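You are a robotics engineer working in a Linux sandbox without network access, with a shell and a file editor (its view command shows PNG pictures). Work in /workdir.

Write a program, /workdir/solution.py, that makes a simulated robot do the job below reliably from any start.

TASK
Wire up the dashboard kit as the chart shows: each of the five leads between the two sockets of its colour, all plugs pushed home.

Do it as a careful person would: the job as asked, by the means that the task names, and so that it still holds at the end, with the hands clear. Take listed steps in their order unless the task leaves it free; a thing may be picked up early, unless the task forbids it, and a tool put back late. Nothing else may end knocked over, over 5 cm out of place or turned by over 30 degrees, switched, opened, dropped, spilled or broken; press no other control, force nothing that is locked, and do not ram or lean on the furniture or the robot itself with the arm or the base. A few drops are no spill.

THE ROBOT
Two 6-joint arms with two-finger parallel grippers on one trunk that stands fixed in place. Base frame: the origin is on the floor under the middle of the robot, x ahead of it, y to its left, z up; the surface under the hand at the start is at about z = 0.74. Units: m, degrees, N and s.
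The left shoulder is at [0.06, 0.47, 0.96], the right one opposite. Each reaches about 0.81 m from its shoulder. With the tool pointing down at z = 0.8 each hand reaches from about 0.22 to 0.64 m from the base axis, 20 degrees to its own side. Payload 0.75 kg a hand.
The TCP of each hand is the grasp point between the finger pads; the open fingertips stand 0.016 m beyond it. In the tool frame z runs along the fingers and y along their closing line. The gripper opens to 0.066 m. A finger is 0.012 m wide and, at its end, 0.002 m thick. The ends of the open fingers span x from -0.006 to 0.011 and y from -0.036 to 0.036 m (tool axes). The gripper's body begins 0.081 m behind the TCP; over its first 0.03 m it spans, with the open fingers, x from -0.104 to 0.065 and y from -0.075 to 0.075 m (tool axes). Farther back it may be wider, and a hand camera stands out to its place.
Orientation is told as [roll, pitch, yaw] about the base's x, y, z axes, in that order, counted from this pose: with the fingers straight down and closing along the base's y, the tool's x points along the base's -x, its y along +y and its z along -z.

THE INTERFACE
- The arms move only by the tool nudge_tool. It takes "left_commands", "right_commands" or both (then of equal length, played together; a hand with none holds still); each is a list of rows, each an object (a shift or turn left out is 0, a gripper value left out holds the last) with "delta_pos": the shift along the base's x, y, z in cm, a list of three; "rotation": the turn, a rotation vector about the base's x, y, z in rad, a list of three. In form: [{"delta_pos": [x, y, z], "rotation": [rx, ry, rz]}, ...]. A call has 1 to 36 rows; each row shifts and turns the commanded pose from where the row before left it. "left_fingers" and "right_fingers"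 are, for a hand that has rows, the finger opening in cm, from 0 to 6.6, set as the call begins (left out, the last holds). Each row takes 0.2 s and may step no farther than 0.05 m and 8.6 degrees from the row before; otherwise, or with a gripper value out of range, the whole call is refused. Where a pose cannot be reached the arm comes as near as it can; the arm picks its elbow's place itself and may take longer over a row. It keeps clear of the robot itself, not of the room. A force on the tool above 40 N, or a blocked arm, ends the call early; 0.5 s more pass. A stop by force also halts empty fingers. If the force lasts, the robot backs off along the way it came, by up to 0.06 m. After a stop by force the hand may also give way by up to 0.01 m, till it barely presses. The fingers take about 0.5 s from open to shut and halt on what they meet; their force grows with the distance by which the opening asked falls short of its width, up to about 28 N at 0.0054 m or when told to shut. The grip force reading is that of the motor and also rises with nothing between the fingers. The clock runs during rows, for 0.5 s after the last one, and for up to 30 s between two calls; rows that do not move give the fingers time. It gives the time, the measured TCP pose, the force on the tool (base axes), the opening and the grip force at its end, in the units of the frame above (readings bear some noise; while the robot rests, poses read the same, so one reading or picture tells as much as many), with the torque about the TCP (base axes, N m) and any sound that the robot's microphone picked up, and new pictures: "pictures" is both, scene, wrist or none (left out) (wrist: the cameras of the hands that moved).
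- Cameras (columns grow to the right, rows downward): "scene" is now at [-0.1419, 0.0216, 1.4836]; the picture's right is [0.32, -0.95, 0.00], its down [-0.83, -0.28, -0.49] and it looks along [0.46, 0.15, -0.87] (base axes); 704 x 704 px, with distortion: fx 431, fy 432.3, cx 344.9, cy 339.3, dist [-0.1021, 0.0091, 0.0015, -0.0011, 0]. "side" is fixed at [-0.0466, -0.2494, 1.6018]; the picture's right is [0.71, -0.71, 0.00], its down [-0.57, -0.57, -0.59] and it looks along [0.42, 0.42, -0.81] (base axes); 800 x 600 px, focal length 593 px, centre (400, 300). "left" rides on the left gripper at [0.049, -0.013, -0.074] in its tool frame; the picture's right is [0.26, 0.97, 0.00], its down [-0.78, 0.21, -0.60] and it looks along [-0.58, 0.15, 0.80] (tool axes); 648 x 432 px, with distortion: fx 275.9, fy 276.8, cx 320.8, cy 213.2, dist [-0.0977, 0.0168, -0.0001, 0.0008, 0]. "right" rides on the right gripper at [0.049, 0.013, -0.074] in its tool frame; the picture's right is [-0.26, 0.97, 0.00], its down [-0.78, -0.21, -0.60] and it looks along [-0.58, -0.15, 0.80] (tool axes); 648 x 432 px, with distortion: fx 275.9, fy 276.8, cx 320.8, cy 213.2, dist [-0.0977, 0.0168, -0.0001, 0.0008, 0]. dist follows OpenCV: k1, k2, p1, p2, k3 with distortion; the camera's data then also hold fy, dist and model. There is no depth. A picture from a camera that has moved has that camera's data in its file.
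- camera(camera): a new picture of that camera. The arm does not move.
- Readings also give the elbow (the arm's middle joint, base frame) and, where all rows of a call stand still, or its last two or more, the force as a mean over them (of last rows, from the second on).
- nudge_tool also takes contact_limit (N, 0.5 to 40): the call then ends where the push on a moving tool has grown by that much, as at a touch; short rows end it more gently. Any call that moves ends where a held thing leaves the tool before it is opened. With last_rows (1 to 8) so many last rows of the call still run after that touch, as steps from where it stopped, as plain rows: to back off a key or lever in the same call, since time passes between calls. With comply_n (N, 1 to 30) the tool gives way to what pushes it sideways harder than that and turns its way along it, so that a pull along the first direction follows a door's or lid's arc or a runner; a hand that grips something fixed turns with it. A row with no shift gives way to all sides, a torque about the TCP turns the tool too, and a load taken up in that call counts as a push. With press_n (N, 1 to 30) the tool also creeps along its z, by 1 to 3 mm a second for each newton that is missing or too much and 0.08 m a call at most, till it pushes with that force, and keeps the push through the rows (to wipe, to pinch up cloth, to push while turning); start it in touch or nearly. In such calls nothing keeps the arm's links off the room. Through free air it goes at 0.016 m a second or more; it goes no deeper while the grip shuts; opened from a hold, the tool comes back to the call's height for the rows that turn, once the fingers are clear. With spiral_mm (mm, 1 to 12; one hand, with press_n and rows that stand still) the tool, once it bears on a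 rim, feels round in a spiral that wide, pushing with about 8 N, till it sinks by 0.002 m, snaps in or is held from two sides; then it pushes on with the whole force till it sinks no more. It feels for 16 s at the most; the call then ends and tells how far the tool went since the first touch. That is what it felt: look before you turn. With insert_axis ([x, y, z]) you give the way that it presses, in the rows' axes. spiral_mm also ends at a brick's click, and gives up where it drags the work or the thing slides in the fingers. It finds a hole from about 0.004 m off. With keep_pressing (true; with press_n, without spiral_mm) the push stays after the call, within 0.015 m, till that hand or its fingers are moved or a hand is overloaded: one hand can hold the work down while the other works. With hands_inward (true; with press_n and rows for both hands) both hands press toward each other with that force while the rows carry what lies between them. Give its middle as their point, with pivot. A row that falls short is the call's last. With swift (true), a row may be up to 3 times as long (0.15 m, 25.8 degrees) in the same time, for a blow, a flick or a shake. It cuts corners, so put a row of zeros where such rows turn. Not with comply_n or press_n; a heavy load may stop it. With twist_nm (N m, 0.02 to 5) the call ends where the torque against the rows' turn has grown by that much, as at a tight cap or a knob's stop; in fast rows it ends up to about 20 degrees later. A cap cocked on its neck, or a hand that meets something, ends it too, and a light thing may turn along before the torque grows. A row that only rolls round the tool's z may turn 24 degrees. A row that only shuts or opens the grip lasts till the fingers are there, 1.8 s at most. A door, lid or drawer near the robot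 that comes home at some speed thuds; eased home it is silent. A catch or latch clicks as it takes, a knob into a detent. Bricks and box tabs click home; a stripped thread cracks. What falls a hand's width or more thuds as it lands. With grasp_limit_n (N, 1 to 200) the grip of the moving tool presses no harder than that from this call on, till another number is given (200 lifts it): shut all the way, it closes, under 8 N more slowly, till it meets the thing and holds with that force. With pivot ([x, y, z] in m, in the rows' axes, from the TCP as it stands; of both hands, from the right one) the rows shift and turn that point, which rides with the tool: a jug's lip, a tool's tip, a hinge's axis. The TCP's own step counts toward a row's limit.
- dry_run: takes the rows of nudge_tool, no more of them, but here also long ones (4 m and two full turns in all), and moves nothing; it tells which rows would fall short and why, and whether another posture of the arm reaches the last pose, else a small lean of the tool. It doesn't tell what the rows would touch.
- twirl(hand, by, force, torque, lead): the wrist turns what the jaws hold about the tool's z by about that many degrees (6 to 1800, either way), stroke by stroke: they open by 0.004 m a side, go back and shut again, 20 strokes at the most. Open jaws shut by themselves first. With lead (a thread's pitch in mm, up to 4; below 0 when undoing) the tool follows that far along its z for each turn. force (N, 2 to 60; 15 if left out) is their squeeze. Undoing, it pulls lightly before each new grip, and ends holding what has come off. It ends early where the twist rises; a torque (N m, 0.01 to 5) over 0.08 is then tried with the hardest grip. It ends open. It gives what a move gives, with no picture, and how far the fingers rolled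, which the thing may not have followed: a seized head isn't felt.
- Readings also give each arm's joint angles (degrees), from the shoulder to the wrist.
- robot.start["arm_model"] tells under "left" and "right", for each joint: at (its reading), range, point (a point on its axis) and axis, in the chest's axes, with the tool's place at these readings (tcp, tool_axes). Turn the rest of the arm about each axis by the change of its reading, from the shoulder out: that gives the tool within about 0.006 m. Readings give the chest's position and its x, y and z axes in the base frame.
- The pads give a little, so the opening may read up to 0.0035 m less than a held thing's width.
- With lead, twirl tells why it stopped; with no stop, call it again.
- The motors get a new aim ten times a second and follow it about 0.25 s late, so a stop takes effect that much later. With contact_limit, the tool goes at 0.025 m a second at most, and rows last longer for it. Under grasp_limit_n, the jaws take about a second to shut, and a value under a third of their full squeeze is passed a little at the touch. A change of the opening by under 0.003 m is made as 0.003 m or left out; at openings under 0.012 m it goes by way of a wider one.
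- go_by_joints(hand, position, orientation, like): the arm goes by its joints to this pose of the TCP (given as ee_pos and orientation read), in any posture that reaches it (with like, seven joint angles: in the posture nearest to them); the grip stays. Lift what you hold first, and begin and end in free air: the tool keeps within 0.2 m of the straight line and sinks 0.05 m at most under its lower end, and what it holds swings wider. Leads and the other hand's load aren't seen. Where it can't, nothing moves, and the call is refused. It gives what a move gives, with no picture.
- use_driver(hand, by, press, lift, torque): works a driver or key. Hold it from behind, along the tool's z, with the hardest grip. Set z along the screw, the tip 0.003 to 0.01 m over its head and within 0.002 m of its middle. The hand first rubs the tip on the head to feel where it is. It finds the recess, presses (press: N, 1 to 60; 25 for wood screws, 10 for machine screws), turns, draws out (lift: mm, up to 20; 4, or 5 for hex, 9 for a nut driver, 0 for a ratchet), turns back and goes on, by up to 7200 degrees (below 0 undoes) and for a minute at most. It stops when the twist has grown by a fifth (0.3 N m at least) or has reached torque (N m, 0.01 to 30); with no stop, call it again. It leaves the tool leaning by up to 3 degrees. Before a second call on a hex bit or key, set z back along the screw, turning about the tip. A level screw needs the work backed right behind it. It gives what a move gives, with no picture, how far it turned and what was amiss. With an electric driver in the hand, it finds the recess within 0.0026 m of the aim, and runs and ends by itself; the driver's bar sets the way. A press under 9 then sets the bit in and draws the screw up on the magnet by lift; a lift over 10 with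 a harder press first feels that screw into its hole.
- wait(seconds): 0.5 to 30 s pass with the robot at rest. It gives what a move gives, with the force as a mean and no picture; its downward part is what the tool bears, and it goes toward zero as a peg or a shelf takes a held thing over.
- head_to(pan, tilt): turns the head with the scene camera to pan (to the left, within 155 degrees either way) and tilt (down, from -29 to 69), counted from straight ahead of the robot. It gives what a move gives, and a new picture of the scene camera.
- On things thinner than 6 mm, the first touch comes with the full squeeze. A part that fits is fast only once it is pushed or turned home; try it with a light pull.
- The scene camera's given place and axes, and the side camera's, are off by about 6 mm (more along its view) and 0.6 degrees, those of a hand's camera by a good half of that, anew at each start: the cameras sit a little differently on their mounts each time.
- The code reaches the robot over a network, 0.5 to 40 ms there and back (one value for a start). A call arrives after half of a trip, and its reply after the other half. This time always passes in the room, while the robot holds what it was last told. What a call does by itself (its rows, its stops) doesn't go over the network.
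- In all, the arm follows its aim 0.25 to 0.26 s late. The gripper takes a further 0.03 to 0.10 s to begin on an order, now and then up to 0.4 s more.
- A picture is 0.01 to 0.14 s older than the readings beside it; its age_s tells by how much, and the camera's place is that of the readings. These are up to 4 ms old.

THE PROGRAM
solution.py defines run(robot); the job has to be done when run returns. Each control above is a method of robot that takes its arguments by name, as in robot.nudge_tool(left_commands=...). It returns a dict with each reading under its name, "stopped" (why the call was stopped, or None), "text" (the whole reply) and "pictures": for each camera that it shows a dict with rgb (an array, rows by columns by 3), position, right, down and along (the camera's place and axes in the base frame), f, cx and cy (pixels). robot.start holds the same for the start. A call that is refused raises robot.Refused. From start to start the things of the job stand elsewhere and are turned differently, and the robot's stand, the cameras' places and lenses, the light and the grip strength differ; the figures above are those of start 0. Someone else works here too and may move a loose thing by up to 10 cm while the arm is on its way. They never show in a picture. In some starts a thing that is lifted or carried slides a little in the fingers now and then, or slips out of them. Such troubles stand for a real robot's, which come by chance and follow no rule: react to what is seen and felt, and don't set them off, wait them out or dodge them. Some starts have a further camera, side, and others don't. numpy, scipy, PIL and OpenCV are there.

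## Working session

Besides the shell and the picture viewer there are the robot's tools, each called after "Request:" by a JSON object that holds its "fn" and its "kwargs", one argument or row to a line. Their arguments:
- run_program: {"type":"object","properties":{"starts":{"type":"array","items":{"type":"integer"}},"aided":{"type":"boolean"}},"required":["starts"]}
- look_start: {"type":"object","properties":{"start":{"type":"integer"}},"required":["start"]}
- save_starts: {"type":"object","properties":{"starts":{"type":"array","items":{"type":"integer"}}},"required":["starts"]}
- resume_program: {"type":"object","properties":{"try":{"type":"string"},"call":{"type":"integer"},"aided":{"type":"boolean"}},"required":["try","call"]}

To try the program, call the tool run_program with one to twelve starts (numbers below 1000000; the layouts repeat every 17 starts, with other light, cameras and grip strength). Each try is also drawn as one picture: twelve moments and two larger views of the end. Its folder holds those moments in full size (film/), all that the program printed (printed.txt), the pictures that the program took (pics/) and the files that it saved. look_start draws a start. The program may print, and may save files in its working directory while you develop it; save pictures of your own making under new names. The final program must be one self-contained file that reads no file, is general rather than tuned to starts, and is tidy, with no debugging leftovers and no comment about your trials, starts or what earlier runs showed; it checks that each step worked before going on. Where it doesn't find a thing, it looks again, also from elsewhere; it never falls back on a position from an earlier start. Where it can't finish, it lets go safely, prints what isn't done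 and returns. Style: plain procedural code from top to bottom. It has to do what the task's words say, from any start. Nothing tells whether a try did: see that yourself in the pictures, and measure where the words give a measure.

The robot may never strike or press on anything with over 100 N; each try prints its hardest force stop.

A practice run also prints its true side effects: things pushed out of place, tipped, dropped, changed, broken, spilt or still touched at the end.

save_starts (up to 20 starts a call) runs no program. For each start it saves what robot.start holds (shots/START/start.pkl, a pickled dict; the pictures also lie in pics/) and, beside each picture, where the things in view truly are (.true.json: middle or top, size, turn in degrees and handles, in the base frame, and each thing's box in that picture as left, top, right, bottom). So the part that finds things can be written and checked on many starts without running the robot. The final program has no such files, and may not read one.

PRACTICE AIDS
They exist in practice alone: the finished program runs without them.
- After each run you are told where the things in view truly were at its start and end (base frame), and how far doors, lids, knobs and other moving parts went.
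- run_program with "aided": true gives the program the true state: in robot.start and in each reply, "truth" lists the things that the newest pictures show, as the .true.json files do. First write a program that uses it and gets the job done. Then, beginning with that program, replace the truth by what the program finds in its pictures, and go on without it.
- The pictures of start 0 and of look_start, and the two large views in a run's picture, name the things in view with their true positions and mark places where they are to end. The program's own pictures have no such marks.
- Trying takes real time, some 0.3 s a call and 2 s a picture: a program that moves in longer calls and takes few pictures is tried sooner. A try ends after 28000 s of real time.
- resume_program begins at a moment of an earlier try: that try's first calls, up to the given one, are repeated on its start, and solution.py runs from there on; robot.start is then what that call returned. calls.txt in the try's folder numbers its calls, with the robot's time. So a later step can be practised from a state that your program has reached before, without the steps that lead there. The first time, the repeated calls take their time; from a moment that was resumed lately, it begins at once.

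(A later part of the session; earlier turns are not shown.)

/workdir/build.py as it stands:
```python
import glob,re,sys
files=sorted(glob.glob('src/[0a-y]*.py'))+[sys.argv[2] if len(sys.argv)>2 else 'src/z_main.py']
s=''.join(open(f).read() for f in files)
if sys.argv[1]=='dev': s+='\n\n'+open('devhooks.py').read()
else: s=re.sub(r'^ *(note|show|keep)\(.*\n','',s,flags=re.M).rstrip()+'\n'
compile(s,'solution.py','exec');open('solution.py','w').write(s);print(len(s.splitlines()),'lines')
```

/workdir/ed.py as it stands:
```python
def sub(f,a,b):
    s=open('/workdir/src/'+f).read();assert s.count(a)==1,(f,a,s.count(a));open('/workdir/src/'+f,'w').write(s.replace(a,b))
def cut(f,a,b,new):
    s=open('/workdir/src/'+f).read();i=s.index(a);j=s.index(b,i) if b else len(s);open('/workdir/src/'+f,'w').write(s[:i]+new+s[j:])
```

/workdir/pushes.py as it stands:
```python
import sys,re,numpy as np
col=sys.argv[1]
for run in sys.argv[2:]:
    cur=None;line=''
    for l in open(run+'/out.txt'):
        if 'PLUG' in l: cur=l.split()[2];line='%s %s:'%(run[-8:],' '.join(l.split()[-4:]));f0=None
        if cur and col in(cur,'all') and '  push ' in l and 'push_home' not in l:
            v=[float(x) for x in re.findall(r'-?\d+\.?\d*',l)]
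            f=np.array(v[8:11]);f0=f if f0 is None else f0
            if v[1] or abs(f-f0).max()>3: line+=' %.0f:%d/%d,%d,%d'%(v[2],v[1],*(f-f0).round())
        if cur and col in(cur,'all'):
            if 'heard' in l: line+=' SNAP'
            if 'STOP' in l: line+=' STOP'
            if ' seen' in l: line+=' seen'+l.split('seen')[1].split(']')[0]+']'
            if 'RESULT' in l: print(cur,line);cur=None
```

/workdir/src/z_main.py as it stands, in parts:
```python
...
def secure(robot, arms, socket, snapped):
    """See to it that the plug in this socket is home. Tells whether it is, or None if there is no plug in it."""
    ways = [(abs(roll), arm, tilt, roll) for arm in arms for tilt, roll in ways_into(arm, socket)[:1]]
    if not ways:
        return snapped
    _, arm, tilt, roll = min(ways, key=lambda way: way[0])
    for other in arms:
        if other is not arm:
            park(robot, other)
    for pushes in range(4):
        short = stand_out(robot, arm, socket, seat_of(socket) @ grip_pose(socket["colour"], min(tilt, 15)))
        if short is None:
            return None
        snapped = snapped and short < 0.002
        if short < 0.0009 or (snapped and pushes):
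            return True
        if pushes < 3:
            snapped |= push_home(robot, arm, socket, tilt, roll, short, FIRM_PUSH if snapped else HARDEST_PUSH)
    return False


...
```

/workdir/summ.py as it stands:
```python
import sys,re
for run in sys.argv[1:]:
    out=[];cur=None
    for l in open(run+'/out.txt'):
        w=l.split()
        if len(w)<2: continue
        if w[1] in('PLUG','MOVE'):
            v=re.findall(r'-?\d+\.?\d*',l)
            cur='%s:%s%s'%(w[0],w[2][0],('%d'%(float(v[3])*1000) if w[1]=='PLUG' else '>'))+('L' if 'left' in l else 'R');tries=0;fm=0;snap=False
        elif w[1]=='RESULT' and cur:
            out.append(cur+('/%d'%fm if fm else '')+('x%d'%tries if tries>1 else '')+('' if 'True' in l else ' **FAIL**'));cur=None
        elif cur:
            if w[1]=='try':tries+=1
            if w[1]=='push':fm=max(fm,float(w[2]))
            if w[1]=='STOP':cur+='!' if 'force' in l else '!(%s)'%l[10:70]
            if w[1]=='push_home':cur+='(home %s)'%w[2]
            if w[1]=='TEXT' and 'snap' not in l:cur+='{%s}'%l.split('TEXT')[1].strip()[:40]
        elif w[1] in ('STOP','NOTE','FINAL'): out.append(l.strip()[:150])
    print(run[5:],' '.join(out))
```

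```bash
cd /workdir && awk '$1>=574 && $1<=646' runs/018_start242/out.txt | cut -c1-150
```

```text
574 SURVEY ['yellow -116 40 20 (1.41)', 'yellow -207 123 -10 (0.68)']
574 PLUG yellow [-115.8   39.8] 0.353 left 20 0 [-54. 253.]
575   go left [-131.4   34.1   73.4] err [ 0.6 -0.3 -0.1  0.2  0.5 -1.4] [-2.1  3.2  0.6]
576   kit 0.35 [-0.1  0.1 -0.  -0.2  0.7  0.4]
576   on table 0.64 [ 0.1 -3.3  0.2 -5.5  1.   2.6] 7.648696489222666
578   run_up err [ 0.3 -0.3  0.1 -0.2 -0.5 -0.9] [-1.   0.3 -0.1  5.5 -3.2  8.2]
579   kit 0.29 [-0.1  0.2 -0.1  1.2  0.4  0.1]
579   on table 0.58 [-0.2 -0.8 -0.3  1.1  0.4  0.6] 8.131478640058223
581   run_up err [-0.   0.2  0.2  1.4 -0.1  0.3] [-0.9  0.1 -0.3  4.4 -3.1  8. ]
582   down [-0.1 -0.2 -0.   0.2 -0.4  2.2] [-2.1  1.5  6.9]
583   closed 0.0104 [ 0.   4.   0.  -0.2  0.  -1.9]
584   go left [-158.    13.7  506. ] err [-2.  -0.1 -0.1  3.5 -2.5  5.5] [-0.2  0.3 -4.3]
585   go left [-10.  252.1 506. ] err [ -0.1   0.9   0.1   9.4  -2.7 -13.5] [-4.6 -0.8 -3.1]
588   go left [-115.1  352.7   76. ] err [ 0.  -0.3  0.1 -6.2 -4.9  3.4] [-3.4 -0.9  2.3]
589   go left [-54.9 353.   46.7] err [-0.1  0.5  0.2 -3.4 -1.3 -2.4] [1.1 0.  2.5]
590   kit 0.62 [-0.4  0.2  0.   0.  -1.   0.2]
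590   held 0.56 [ -0.1 -15.4   0.3  -1.2   0.1   4.5]
590  try [0.  0.5]
592   run_up err [ 0.2 -0.1  0.2 -0.8 -0.9 -0.4] [ 0.7 -0.3 -0.6  4.9  4.   9.3]
593   kit 0.80 [-0.2 -0.2  0.   0.3 -0.9 -0.3]
593   held 0.50 [ 0.  -0.1  0.1  0.2  0.1  0.1]
593   lined [-4.2 -1.7 -0. ] [ 0.1 -0.4  0.4]
595   run_up err [-0.2  0.3  0.2 -0.2 -0.9 -1.3] [ 0.9 -0.5 -0.7  5.1  4.8 10.2]
596   kit 0.80 [-0.  -0.1 -0.   0.1  0.2  0.1]
596   held 0.50 [ 0.1 -0.1  0.  -0.1  0.   0.1]
596   lined [-4.2 -0.7 -0.6] [-0.2  0.1  0.2]
598   run_up err [ 0.3 -0.2  0.2  0.5  1.4  0.4] [ 0.7 -0.3 -0.8  4.6  3.8  9.9]
599   kit 0.80 [-0.  -0.  -0.1  0.1 -0.4 -0.1]
599   held 0.46 [ 0.  -0.5 -0.1  0.1 -0.   0.1]
599   lined [-3.3  1.1  1.1] [ 0.3 -0.7 -0. ]
601   run_up err [-0.2  0.1 -0.2 -0.1 -0.9 -0.7] [ 0.8 -0.4 -0.7  4.7  4.5 10.4]
602   kit 0.80 [ 0.  -0.1  0.  -0.1  0.   0. ]
602   held 0.46 [ 0.1  0.2  0.1  0.   0.  -0.1]
602   lined [-4.2 -0.9 -0.3] [-0.1  0.2 -0.2]
604   run_up err [ 0.2 -0.  -0.1 -0.3  0.4  1.1] [ 0.7 -0.3 -0.6  4.9  4.3  9.6]
605   kit 0.79 [-0.1 -0.  -0.  -0.1 -0.2 -0.1]
605   held 0.44 [ 0.  -0.1 -0.   0.1 -0.   0. ]
605   lined [-4.3  0.1  1.6] [ 0.2 -0.2 -0.1]
606   push 0.0 [-1.2 -0.7  0.7] [-0.2  0.   0.4] [-6.2 -1.1  1.3] [0. 0.]
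607   push 0.0 [ 1.5 -0.1  0.1] [-0.2 -0.1  0.4] [-6.5 -1.1  1.1] [0. 0.]
608   push 0.0 [ 2.2 -0.3 -0.1] [-0.3  0.3  0.4] [-10.8  -1.3   3.7] [0. 0.]
609   push 4.0 [ 4.2 -0.4  0.5] [-0.1  0.5  0.1] [-6.   0.2  1.1] [-0.3  1.4]
610   push 4.0 [ 6.7 -0.4  0.5] [-0.1  0.3 -0. ] [-9.8 -2.   0.4] [0.2 1.3]
611   push 4.0 [ 7.2 -0.4  0.3] [-0.2  0.5  0.3] [-14.4  -1.    3.6] [-0.5  0.7]
612   push 8.0 [ 7.2 -0.3  0.2] [-0.3  0.8  0.6] [-21.   -1.7   4.2] [-0.7  2. ]
613   push 12.0 [ 7.2 -0.3  0.2] [-0.3  0.8  0.6] [-25.6  -2.5   1.1] [-1.2  3.8]
614   push 16.0 [ 7.3 -0.3  0.2] [-0.3  0.8  0.6] [-26.3  -0.7   3.5] [-2.3  3.6]
615   push 20.0 [ 7.3 -0.3  0.2] [-0.3  0.9  0.6] [-36.1  -1.7   0.8] [-2.2  4.9]
616   push 24.0 [ 7.4 -0.3  0.1] [-0.3  0.9  0.6] [-34.6  -0.1   2.1] [-2.8  4.6]
617 STOP stopped in row 4 (left hand): the force on the tool passed its limit at 40 N (the readings are from after the stop); the commanded pose is no
617   push 28.0 [ 6.8 -0.3  0.3] [-0.4  1.1  0.7] [-4.7 -2.3  6.6] [-2.4  5. ]
619   kit 0.75 [-0.  -0.  -0.   0.1 -0.2  0. ]
619   held 0.43 [ 0.1  0.1 -0.   0.1  0.  -0.3]
619    seen [ 7.  -0.6  0.2] [-0.4  1.2  0.6]
619  snapped False
621   go left [-23.7 352.3  93.8] err [-0.1 -0.2  0.1  2.  -2.4 -0.8] [-1.1  0.5 -3.4]
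622   go left [-23.9 353.   84.2] err [ 0.1  0.5 -0.3 -0.3  0.6  0. ] [ 5.7  0.5 -2.2]
623   kit 0.65 [-0.2 -0.1  0.  -0.6  0.4  0.1]
623   in socket 0.67 yellow 0.353 [-0.  -0.5  1.8 -7.6 -0.4 -0. ]
624   go left [-47.6 353.   44.4] err [ 0.   0.2  0.4 -3.3 -1.1 -1. ] [-0.5 -0.5  1.7]
626   run_up err [-0.2 -0.4 -0.5  1.2 -0.7 -0.8] [ 1.  -0.3 -0.5  5.6  5.3 11.4]
628   run_up err [ 0.1  0.2 -0.   0.6  0.1 -0. ] [ 0.9 -0.4 -0.5  5.2  5.2 11.4]
629   closed 0.0058 [  0.    0.3   0.  -22.4   0.   -0.8]
630   push 0.0 [ 6.8  0.  -2.6] [-0.1  0.6  0.1] [-10.4  -1.7   3.5] [0. 0.]
631   push 4.0 [ 6.8 -0.1 -2.7] [-0.1  0.8 -0.1] [-12.3   0.5   1.7] [-1.1  0.4]
632   push 8.0 [ 6.9  0.1 -2.8] [0.  0.8 0.1] [-13.8   0.9   2.7] [-1.  -0.2]
633   push 12.0 [ 7.  -0.2 -2.8] [-0.2  0.7 -0.4] [-19.8  -1.    5.6] [-0.5 -0.3]
634   push 16.0 [ 7.1 -0.1 -3. ] [-0.   0.8 -0.3] [-25.1  -0.6   4.5] [-1.3  1.4]
635   push 20.0 [ 7.3 -0.1 -3. ] [-0.1  0.8 -0.4] [-26.   -0.7   3.9] [-1.7  2.4]
636   push 24.0 [ 7.7 -0.5 -2.6] [-0.2  0.7 -0.5] [-32.2  -1.7   1.6] [-2.3  3.1]
637   push 28.0 [ 8.1 -0.4 -2.7] [-0.1  0.8 -0.2] [-31.8   0.3   2.4] [-3.4  2.3]
638 TEXT heard: snap
638   push 32.0 [16.3 -0.1  2.3] [ 0.1 -0.6 -0.1] [-29.3  -0.8  -3.9] [-3.4  2.1]
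639   push 24.0 [16.6 -0.1  1.3] [0. 0. 0.] [-37.1  -2.    8.4]
641   kit 0.71 [ 0.   0.2  0.   0.2 -0.7 -0.2]
641   held 0.45 [ 0.   0.6 -0.2  3.1 -0.4 -0.3]
641    seen [19.4 -1.4  0.1] [ 0.1  1.3 -0.5]
643   go left [-41.7 352.3  94.8] err [ 0.2 -0.2  0.   1.9  1.6  1.5] [-0.3 -0.4 -3.8]
643  push_home True
644   go left [-23.9 353.   84.2] err [ 0.2  0.2 -0.  -0.2 -1.5 -2.5] [-4.7 -0.6  0.2]
645   kit 0.65 [-0.2 -0.2 -0.1 -0.4  0.5 -0.1]
645   in socket 0.65 yellow 0.353 [-0.   0.3  0.1 -0.  -0.1  0. ]
645 RESULT True
```

```bash
cd /workdir && awk '$1>=490 && $1<=560' runs/018_start210/out.txt | cut -c1-150
```

```text
490   down [ 0.1  0.1  0.2 -1.   0.3 -0.5] [2.5 0.1 2.2]
491   closed 0.0201 [ 0.  -0.3  0.  -0.3  0.   1.8]
492   go left [-50.9 193.   49.2] err [ 0.   0.1 -0.1  1.2  2.1 -1.9] [2.2 0.3 2. ]
493   kit 0.61 [ 0.  -0.   0.1  0.5 -0.3 -0.7]
493   held 0.70 [-0.4  0.6  1.  -0.8  0.2  0.7]
493  try [0.  0.5]
495   run_up err [-0.1  0.   0.5  0.1  3.3 -1.9] [-0.4 -0.5 -0.1  9.5 -5.7  8.2]
496   kit 0.58 [ 0.   0.1  0.  -0.1 -0.3 -0.1]
496   held 0.68 [-0.  -0.3  0.   0.   0.   0. ]
496   lined [-4.   3.3 -1.4] [-0.1 -0.2  0.5]
498   run_up err [ 0.  -0.3 -0.  -1.1 -0.5  0.5] [-0.4 -0.3 -0.1 10.3 -5.3  7.9]
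499   kit 0.60 [-0.   0.1 -0.1 -0.   0.  -0. ]
499   held 0.65 [-0.  0. -0. -0.  0.  0.]
499   lined [-5.1 -0.4  1.1] [-0.  -0.2 -0.1]
500   push 0.0 [-2.2  1.8  0. ] [-0.2  0.3  0.3] [-5.   0.7  1.2] [0. 0.]
501   push 0.0 [-0.3  2.2 -1.4] [0.1 0.5 0.3] [-7.7  1.2  2.4] [0. 0.]
502   push 0.0 [-0.3  2.  -1.7] [0.  0.8 0.4] [-11.1   1.6   2.2] [0. 0.]
503   push 4.0 [-0.2  2.  -1.9] [-0.2  0.9  0.7] [-12.6   1.6   3.5] [0. 0.]
504   push 8.0 [-0.3  2.1 -2.1] [0.  1.  0.5] [-19.9   1.1   5.5] [0. 0.]
506   kit 0.61 [-0.   0.  -0.  -0.  -0.2  0.3]
506   held 0.65 [-0.1 -0.3 -0.2  0.1 -0.1 -0.1]
506    seen [-0.2  2.1 -3.3] [-0.2  1.3  0.2]
506  try [0.  1.5]
508   run_up err [-0.   0.1  0.  -0.2  1.5  0.2] [-0.4 -0.3 -0.1 10.4 -6.4  7.7]
509   kit 0.59 [ 0.   0.   0.  -0.  -0.1 -0.4]
509   held 0.67 [-0.   0.  -0.   0.   0.   0.1]
509   lined [-4.3  1.4  1.3] [0.  0.1 0. ]
511   run_up err [-0.2  0.2  0.1  0.7  0.8  0.5] [-0.2 -0.5 -0.1 10.  -6.8  7.4]
512   kit 0.61 [-0.   0.   0.   0.1 -0.2 -0.1]
512   held 0.66 [-0.   0.2 -0.   0.  -0.  -0.1]
512   lined [-3.3  0.5  1.6] [-0.2  0.4  0. ]
513   push 0.0 [-0.4  1.7  0.7] [0.1 0.4 0.2] [-4.5  0.8  2.1] [0. 0.]
514   push 0.0 [-0.3  1.8 -1.8] [0.1 0.7 0.4] [-11.5   1.7   3.6] [0. 0.]
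515   push 4.0 [-0.2  1.8 -2. ] [0.1 0.8 0.4] [-10.1   0.6   4.2] [0. 0.]
516   push 8.0 [-0.2  1.7 -2.1] [0.3 0.7 0.3] [-11.7  -0.5   1.5] [0. 0.]
518   kit 0.60 [ 0.   0.  -0.   0.1  0.   0.2]
518   held 0.66 [ 0.  -0.1 -0.1 -0.1 -0.   0.1]
518    seen [-0.3  1.8 -1.8] [0.3 0.6 0.3]
518  try [ 0.  -0.7]
520   run_up err [ 0.   0.2  0.  -0.8 -0.5  0. ] [-0.2 -0.7 -0.1 10.6 -6.4  7.4]
521   kit 0.59 [ 0.   0.   0.  -0.1  0.1 -0.2]
521   held 0.65 [ 0. -0.  0.  0.  0.  0.]
521   lined [-4.9 -0.4 -0.9] [0.  0.2 0.1]
522   push 0.0 [-1.1  1.1 -0.7] [ 0.1 -0.  -0.1] [-1.  -0.4  2.2] [0. 0.]
523   push 0.0 [ 0.6  1.3 -1.1] [ 0.  -0.   0.1] [-11.6   0.6   5.7] [0. 0.]
524   push 0.0 [ 1.8  0.5 -1.1] [0.  0.1 0.1] [-11.5   0.8   5.6] [0. 0.]
525   push 0.0 [ 2.1  0.4 -1.1] [0.  0.2 0.1] [-13.5   1.4   7.3] [0. 0.]
526   push 4.0 [ 2.6  0.2 -1.1] [0.  0.4 0. ] [-14.9   0.6   2.8] [0.5 3.4]
527   push 8.0 [ 4.   0.3 -1. ] [-0.1  0.4  0.1] [-19.    1.4   1.4] [0.5 4.1]
528   push 8.0 [ 4.2  0.2 -1.1] [-0.   0.5  0. ] [-21.7   1.2   3.3] [1. 4.]
529   push 12.0 [ 4.4  0.2 -0.9] [ 0.1  0.5 -0.2] [-22.3  -0.3   0.7] [1.3 5. ]
530   push 16.0 [ 4.7  0.2 -0.9] [ 0.2  0.5 -0.3] [-23.2   0.4  -0.4] [0.8 4.5]
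531 TEXT heard: snap
531   push 20.0 [ 7.5  0.2 -0.6] [ 0.1 -0.1 -0.2] [-18.1   1.7  -4.9] [0.7 3.3]
532   push 20.0 [ 9.1  0.3 -1.1] [0. 0. 0.] [-32.7  -0.3   4.5]
533   push 20.0 [ 9.1  0.2 -1. ] [0. 0. 0.] [-33.    0.7   4. ]
535   kit 0.64 [ 0.  -0.1 -0.  -0.3 -0.2  0.2]
535   held 0.65 [-0.  -0.6 -0.2 -0.1 -0.   0.2]
535    seen [ 8.6  0.2 -0.4] [ 0.  -0.3  0.2]
535  snapped True
537   go left [-19.9 193.4  94.6] err [ 0.1 -0.2 -0.   3.1 -2.1  0.3] [-0.7 -0.5 -4.4]
538   go left [-23.9 193.   84.2] err [-0.2 -0.  -0.  -0.9 -0.5  0.6] [-6.5  1.4  0.6]
539   kit 0.66 [-0.1 -0.3  0.   0.2 -0.  -0.5]
539   in socket 0.72 blue 0.193 [ 0.  -0.2 -0.3 -0.5 -0.2 -0. ]
540   go left [-40.9 193.   44.4] err [ 0.2 -0.3 -0.2 -0.2 -0.2  0.8] [ 1.8 -0.6  2.5]
542   run_up err [-0.1 -0.  -0.1 -1.   2.3 -1.2] [-0.2 -0.3 -0.   9.7 -6.5  7.1]
544   run_up err [ 0.2  0.5  0.  -1.2  0.9  1.1] [-0.3 -0.6 -0.  10.5 -7.2  6.3]
546   run_up err [-0.2 -0.4  0.   0.2 -1.6 -0.3] [-0.2 -0.4 -0.  10.4 -5.9  6.6]
547   closed 0.0051 [  0.    0.1   0.  -23.3   0.   -0.8]
548   push 0.0 [ 8.2  0.2 -3.1] [ 0.3  0.9 -0.1] [-12.5   1.2   5.3] [0. 0.]
549   push 4.0 [ 8.3  0.2 -3.2] [ 0.3  1.  -0. ] [-15.7   0.9   4.7] [0.  1.1]
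550   push 8.0 [ 8.4  0.2 -3.4] [ 0.3  1.1 -0. ] [-18.3   2.7   4.4] [-0.2  1.8]
551   push 12.0 [ 8.5  0.2 -3.4] [0.4 1.1 0. ] [-21.5   0.3   4.8] [0.7 2.3]
552   push 16.0 [ 8.5  0.2 -3.5] [0.3 1.1 0.1] [-27.1   2.    4.3] [0.2 3.1]
553   push 20.0 [ 8.6  0.3 -3.5] [0.2 1.1 0.2] [-30.1   2.3   4. ] [0.7 3.6]
554   push 24.0 [ 8.7  0.3 -3.5] [0.3 1.  0.4] [-30.4   0.6   5.6] [1.3 3.9]
556   kit 0.59 [ 0.   0.3  0.   0.1 -0.1  0.1]
556   held 0.10 [ 0.  -0.7  0.7  1.1  0.1  0.7]
556   held 0.33 [-0.5 -0.2  1.  15.3 -1.1  1.3]
556    seen [23.6 -0.2 -2.8] [-0.1  1.4  1.6]
558   go left [-43.5 192.5  92.4] err [-0.   0.2 -0.3  3.  -3.2  2.2] [-1.1  0.8 -3.4]
558  push_home False
559   go left [-23.9 193.   84.2] err [ 0.1 -0.1  0.1 -2.5  0.7 -2. ] [-4.9 -0.3  0.6]
560   kit 0.65 [-0.  -0.3 -0.  -0.4 -0.5 -0.2]
560   in socket 0.62 blue 0.193 [ 0.  -0.8  0.1 -1.2 -0.3 -0.1]
560 RESULT True
```

```bash
cd /workdir && python pushes.py yellow runs/017* runs/018* | cut -c1-260; python summ.py runs/017*
```

```text
yellow start108 20 0 [-54. 253.]: 1:0/-4,1,2 1:0/-7,0,4 1:4/-8,0,5 1:8/-15,-1,4 seen [ 0.6 -0.8 -0.2] 1:0/-4,1,2 1:0/-9,1,5 2:4/0,1,1 4:8/-5,0,-2 7:8/-6,1,-2 8:8/-12,-2,1 9:8/-14,-1,3 10:12/-16,-2,-1 SNAP 12:16/-15,0,-4 13:0/-16,-1,0 seen [13.  -0.7  0.7]
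yellow start108 left 15 0 None: 3:0/-4,-1,3 5:0/-5,1,4 6:0/-7,1,2 8:4/-6,1,2 8:4/-12,0,2 9:8/-14,0,-1 10:12/-16,0,2 SNAP 13:16/-16,0,-1 13:0/-17,0,3 seen [13.2 -0.6  0.8]
yellow start210 20 0 [-54. 253.]: 1:0/-7,0,4 1:4/-8,0,4 2:8/-12,-2,4 seen [ 1.2 -0.1 -0.5] 4:0/-5,-1,1 5:0/-5,-1,1 7:0/-5,0,0 8:0/-8,0,1 8:4/-7,0,0 10:8/-11,1,-1 10:8/-15,-1,2 10:12/-20,-1,0 SNAP 13:16/-16,-1,-3 14:0/-16,-2,4 seen [13.3 -0.5  0.7]
yellow start210 left 15 0 None: 1:0/-6,0,4 2:4/-9,0,3 2:8/-12,0,5 seen [ 1.8  0.4 -0.4] 4:0/-3,-1,2 6:0/-4,0,0 8:0/-7,2,2 9:0/-9,0,3 9:0/-8,0,2 10:4/-6,0,-2 10:8/-12,1,-1 11:12/-15,1,-3 12:12/-13,1,0 SNAP 14:16/-14,0,-2 15:0/-12,0,2 seen [13.8 -0.3  0.6]
yellow start213 15 0 [-54. 253.]: 0:0/-8,-1,4 0:4/-9,0,4 0:8/-12,0,2 seen [-0.6 -0.2 -1.9] 2:0/-4,-1,3 3:0/-6,-2,4 4:0/-6,-1,2 6:4/-8,-2,0 7:4/-10,0,4 7:4/-16,-1,3 8:8/-14,-1,-2 9:12/-16,-1,0 10:16/-19,-1,-1 SNAP 13:16/-19,0,-1 14:0/-22,-2,4 seen [13.1 -0.7  1
yellow start213 left 15 0 None: -0:0/-4,-1,3 -0:4/-4,-1,4 4:8/-3,-2,-1 7:8/-8,-1,4 8:8/-11,-1,5 8:12/-13,-1,3 SNAP 14:16/-9,-2,-1 15:0/-14,-2,6 seen [13.  -0.4  1.3]
yellow start215 15 0 [-54. 253.]: 0:0/-8,0,5 1:4/-8,-1,6 1:8/-13,-1,3 seen [ 0.3 -0.4 -0.1] 2:0/-3,-1,0 4:0/-4,-1,2 6:0/-6,0,1 7:0/-6,-1,1 7:0/-7,0,2 8:4/-7,0,-2 8:8/-10,-1,-1 10:12/-13,-2,0 SNAP 12:12/-14,-1,1 13:0/-15,-1,2 seen [12.7 -0.5  0.7]
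yellow start215 left 15 0 None: 2:0/-8,0,4 2:4/-6,0,5 6:8/-5,0,-3 8:8/-5,1,-4 9:8/-10,2,2 10:8/-11,1,2 11:12/-14,0,0 11:16/-18,0,0 SNAP 14:20/-14,0,-4 14:0/-14,0,3 seen [13.7 -0.3  0.3]
yellow start229 20 0 [-54. 253.]: 3:0/0,0,3 5:0/-6,-1,1 7:4/-5,1,0 8:4/-9,-1,1 9:4/-11,-1,4 9:8/-14,0,1 10:12/-18,0,1 10:16/-18,1,2 11:20/-26,0,-1 SNAP 15:24/-24,0,-4 15:0/-15,-1,2 seen [13.9 -0.6  0.5]
yellow start229 left 15 0 None: 1:0/-4,0,2 1:4/-6,0,2 1:8/-10,0,1 seen [ 0.9  0.7 -1.3] -0:0/4,-2,-2 7:4/0,0,-2 8:4/-6,0,-2 9:8/-9,-1,-2 10:12/-14,-1,-3 11:16/-12,-2,-4 SNAP 13:16/-12,0,-5 14:0/-11,0,-1 seen [12.8 -0.2  0.5]
yellow start242 20 0 [-54. 253.]: 6:0/-4,-1,2 8:0/-3,0,1 10:0/-8,-1,3 12:0/-10,2,5 12:0/-13,-2,3 12:4/-12,-1,0 13:8/-14,-1,-4 14:12/-13,1,-3 SNAP 16:12/-13,-1,-2 17:0/-16,0,3 seen [15.2 -0.6 -0.7]
yellow start242 left 15 0 None: 0:0/-5,-2,4 1:4/-8,-1,3 4:8/-3,-1,-1 8:8/-7,0,0 9:8/-9,-1,1 10:8/-12,0,3 SNAP 13:12/-12,0,-2 14:0/-13,-1,1 seen [13.  -0.3  0.6]
yellow start201 20 0 [-54. 253.]: 4:0/-4,0,2 6:0/-3,1,3 7:0/-5,0,-1 8:0/-4,0,0 8:4/-7,0,-1 9:8/-12,0,-1 10:8/-14,-1,0 12:12/-17,0,-1 SNAP 14:12/-16,-1,-1 14:12/-18,0,0 seen [14.  -0.3 -0.1] 13:0/-7,1,4 13:4/-10,1,2 13:8/-15,-1,2 13:12/-19,-1,2 14:16/-23,2,3 14
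yellow start201 left 15 0 None: 1:0/-7,1,4 1:4/-8,0,3 4:8/-3,0,-2 7:8/-8,1,-1 8:8/-9,1,2 9:12/-11,0,1 11:16/-17,0,-1 SNAP 13:16/-18,0,-1 14:16/-20,0,0 14:16/-20,0,1 seen [13.2 -0.3  0.5] 13:0/-9,-1,5 13:4/-12,1,2 13:8/-14,1,2 14:12/-20,1,3 14:16/-24,1,3 14:20/
yellow start210 20 0 [-54. 253.]: 4:0/-4,0,4 6:0/-4,1,3 8:0/-7,-1,2 8:0/-6,0,2 9:4/-8,1,3 9:4/-10,0,4 10:8/-16,0,0 11:12/-16,0,-2 12:12/-17,-1,-2 SNAP 14:16/-17,0,-2 14:16/-18,-2,-3 15:16/-20,0,-3 seen [14.2 -0.7  0.5] 13:0/-4,1,1 13:4/-5,2,2 13:8/-12,0,1 13:1
yellow start210 left 15 0 None: 2:0/-5,0,4 4:4/-1,-2,1 6:4/-3,0,0 8:4/-5,0,0 8:4/-6,1,2 10:8/-9,0,0 10:8/-10,1,0 11:12/-12,0,0 SNAP 13:16/-13,0,-2 15:16/-17,1,-2 15:16/-19,0,1 seen [13.8 -0.3  0.8] 13:0/-6,2,6 13:4/-8,0,0 13:8/-12,1,2 14:12/-20,0,3 14:16/-25,-
yellow start242 20 0 [-54. 253.]: 2:0/-5,0,2 4:4/0,1,0 7:4/-4,-1,-1 7:4/-8,0,2 7:8/-15,-1,3 7:12/-19,-1,0 7:16/-20,0,2 7:20/-30,-1,0 7:24/-28,1,1 STOP 7:28/2,-1,5 seen [ 7.  -0.6  0.2] 7:0/-4,-1,2 7:4/-6,2,0 7:8/-8,2,1 7:12/-14,0,4 7:16/-19,1,3 7:20/-20,0,3 8:
yellow start242 left 15 0 None: 3:0/-4,-1,2 6:4/-3,-1,-2 6:4/-2,-1,-1 8:8/-3,-1,-3 10:8/-10,0,1 11:8/-12,0,2 11:12/-16,1,0 12:16/-16,0,-1 13:16/-14,0,-1 SNAP 15:16/-18,0,0 16:16/-20,-1,1 seen [14.  -0.1  0. ] 13:0/-7,0,3 13:4/-8,-2,2 13:8/-10,-1,2 14:12/-18,-1
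017_start108 14:r>R 29:r0L/12 71:r-137L/24 110:w-292R/16 162:w-397R/20 218:g-47L/20 259:g-232R/20 305:b93L/20x2 359:b193L/16 400:y353L/16x2 453:y253L/16
017_start210 14:r>R 31:r0L/24 82:r-137L/24x2 131:w-292R/20 188:w-397R/24 229:g-47L/12 273:g-232R/16x2 327:b93L/20 368:b193L/16 403:y353L/16x2 465:y253L/16x2
017_start213 14:r>R 31:r-137L/12x2 88:r0L/24 134:w-292R/16 185:w-397R/16 240:g-47L/28 293:g-232R/16 332:b93L/12 375:b193L/16 419:y353L/16x2 475:y253L/16
017_start215 14:r>R 29:r-137L/12 73:r0L/20 111:w-292R/12 154:w-397R/16 197:g-47L/12 239:g-232R/20 277:b93L/16 315:b193L/20 354:y>L 369:y353L/12x2 430:y253L/20
017_start229 14:r>R 29:r-137L/16 74:r0L/12 108:w-292R/12 157:w-397R/24 212:g-47L/24 255:g-232R/28x2 310:b93L/16 350:b193L/24 386:y>L 401:y353L/24 445:y253L/16x2
017_start242 14:r>R 29:r0L/20 67:r-137L/24 116:w-292R/16 170:w-397R/24 219:g-47L{left hand out of reach, approached as fa} **FAIL** 236:g-47L{left hand out of reach, approached as fa} **FAIL** 253 NOTE parking by joints 256:g-47L/20 303:g-232R/24x2 357:b93L/16 397:b193L/12 433:y>L 448:y>L 463:y353L/12 511:y253L/12
```

```bash
cd /workdir && cat sv.py; ./py sv.py runs/018_start242 590 646
```

```text
from lib import *
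run=sys.argv[1]
fs=sorted(glob.glob(run+'/pics/*_scene.png'))[1:]
ns=[n for name,n,k in kept(run) if name=='call' and k['call']=='head_to']
sel=[(n,f) for n,f in zip(ns,fs) if n>5 and (len(sys.argv)<3 or int(sys.argv[2])<=n<=int(sys.argv[3]))]
p0=prepare(dev.load(fs[0][:-4]));find_kit(p0)
ims=[]
for n,f in sel:
    p=prepare(dev.load(f[:-4]))
    xs,ys=np.arange(0.09,-0.3,-.0016),np.arange(.46,-.5,-.0016)
    g=np.stack(np.broadcast_arrays(xs[:,None],ys[None,:],0.005),-1)
    ims.append(((sample(p['rgb'].astype(np.float32),project(p,apply(p0['kit'],g)))/255)**.7*255).astype(np.uint8))
dev.sheet(ims,3 if len(ims)>4 else 2,'tmp/k.png',labels=[n for n,f in sel],scale=1 if len(ims)>4 else 1.3)Traceback (most recent call last):
  File "/workdir/sv.py", line 13, in <module>
    dev.sheet(ims,3 if len(ims)>4 else 2,'tmp/k.png',labels=[n for n,f in sel],scale=1 if len(ims)>4 else 1.3)
    ~~~~~~~~~^^^^^^^^^^^^^^^^^^^^^^^^^^^^^^^^^^^^^^^^^^^^^^^^^^^^^^^^^^^^^^^^^^^^^^^^^^^^^^^^^^^^^^^^^^^^^^^^^
  File "/workdir/dev.py", line 29, in sheet
    h=max(i.shape[0] for i in ims);w=max(i.shape[1] for i in ims)
ValueError: max() iterable argument is empty
```

```bash
cd /workdir && ./py vs.py runs/018_start242 583-646; ls runs/018_start242/pics | tail -60 | head -40; cat vs.py
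```

```text
665_left.json
665_left.png
669_left.json
669_left.png
688_left.json
688_left.png
692_left.json
692_left.png
694_scene.json
694_scene.png
696_left.json
696_left.png
699_left.json
699_left.png
709_scene.json
709_scene.png
711_left.json
711_left.png
714_left.json
714_left.png
720_left.json
720_left.png
723_left.json
723_left.png
726_left.json
726_left.png
729_left.json
729_left.png
746_left.json
746_left.png
750_left.json
750_left.png
766_left.json
766_left.png
770_left.json
770_left.png
773_right.json
773_right.png
775_right.json
775_right.png
import sys,glob,cv2,dev
run=sys.argv[1];ns=sys.argv[2:]
fs=[]
for n in ns:
    if '-' in n:
        a,b=map(int,n.split('-'));fs+=[f for f in sorted(glob.glob(run+'/v*.jpg')) if a<=int(f.split('/v')[-1][:4])<=b]
    else: fs+=glob.glob(run+'/v%04d*.jpg'%int(n))
dev.sheet([cv2.imread(f)[:,:,::-1] for f in fs],min(len(fs),5),'tmp/k.png')
```

View /workdir/tmp/k.png

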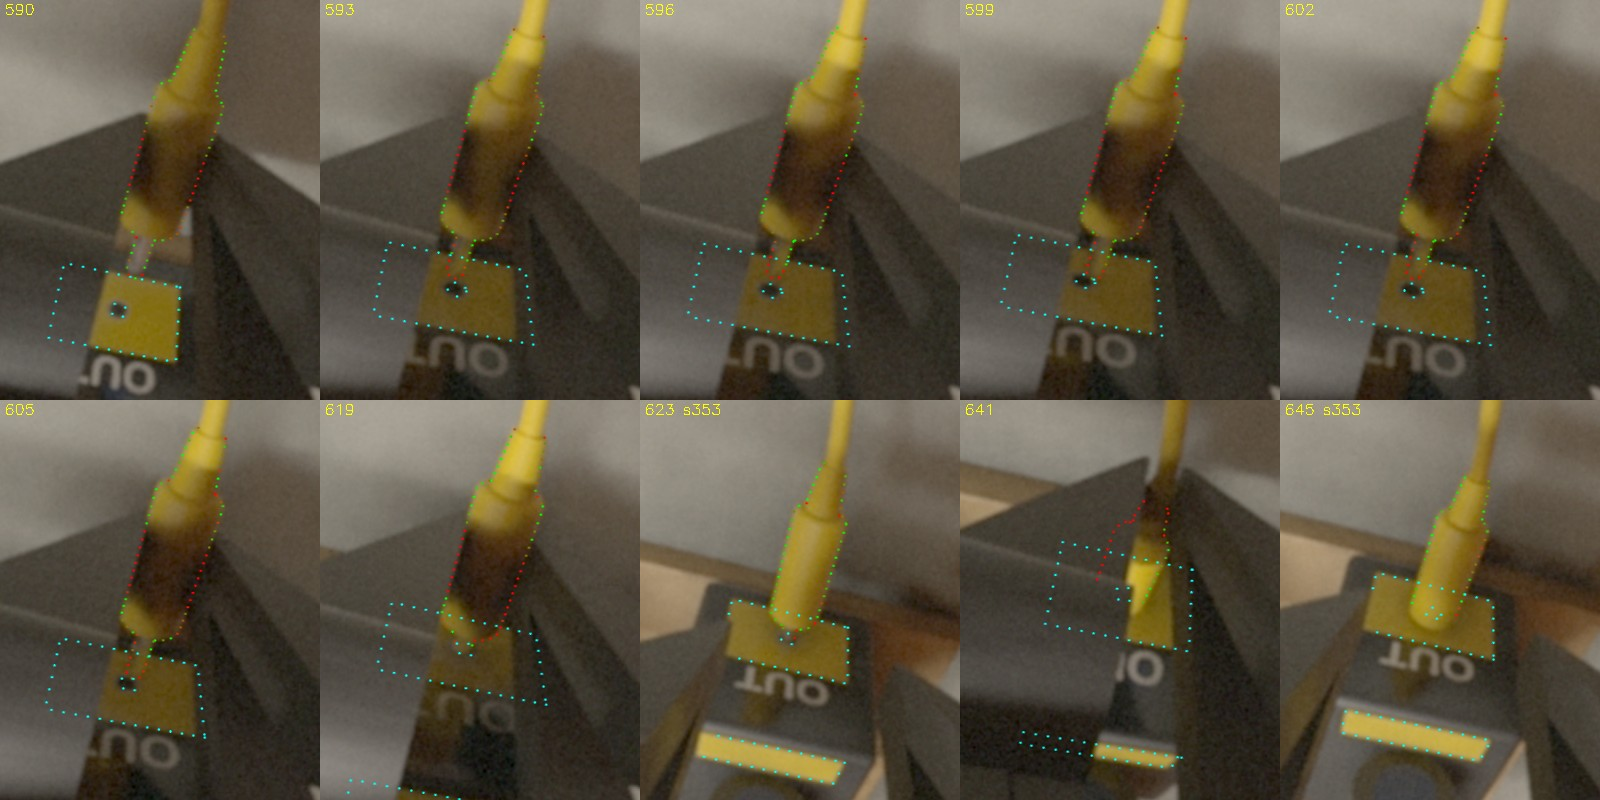

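```bash
cd /workdir && python - <<'E'
from ed import *
sub('z_main.py','if short < 0.0009 or','if short < 0.001 or')
E
python build.py dev && tail -3 solution.py
```

```text
1398 lines
    for cam in ('side',):
        p = robot.r.camera(camera=cam)['pictures'][cam]; _S['n'] += 1
        cv2.imwrite("s%04d%s.jpg" % (_S['n'], cam), np.asarray(p['rgb'])[:, :, ::-1])
```

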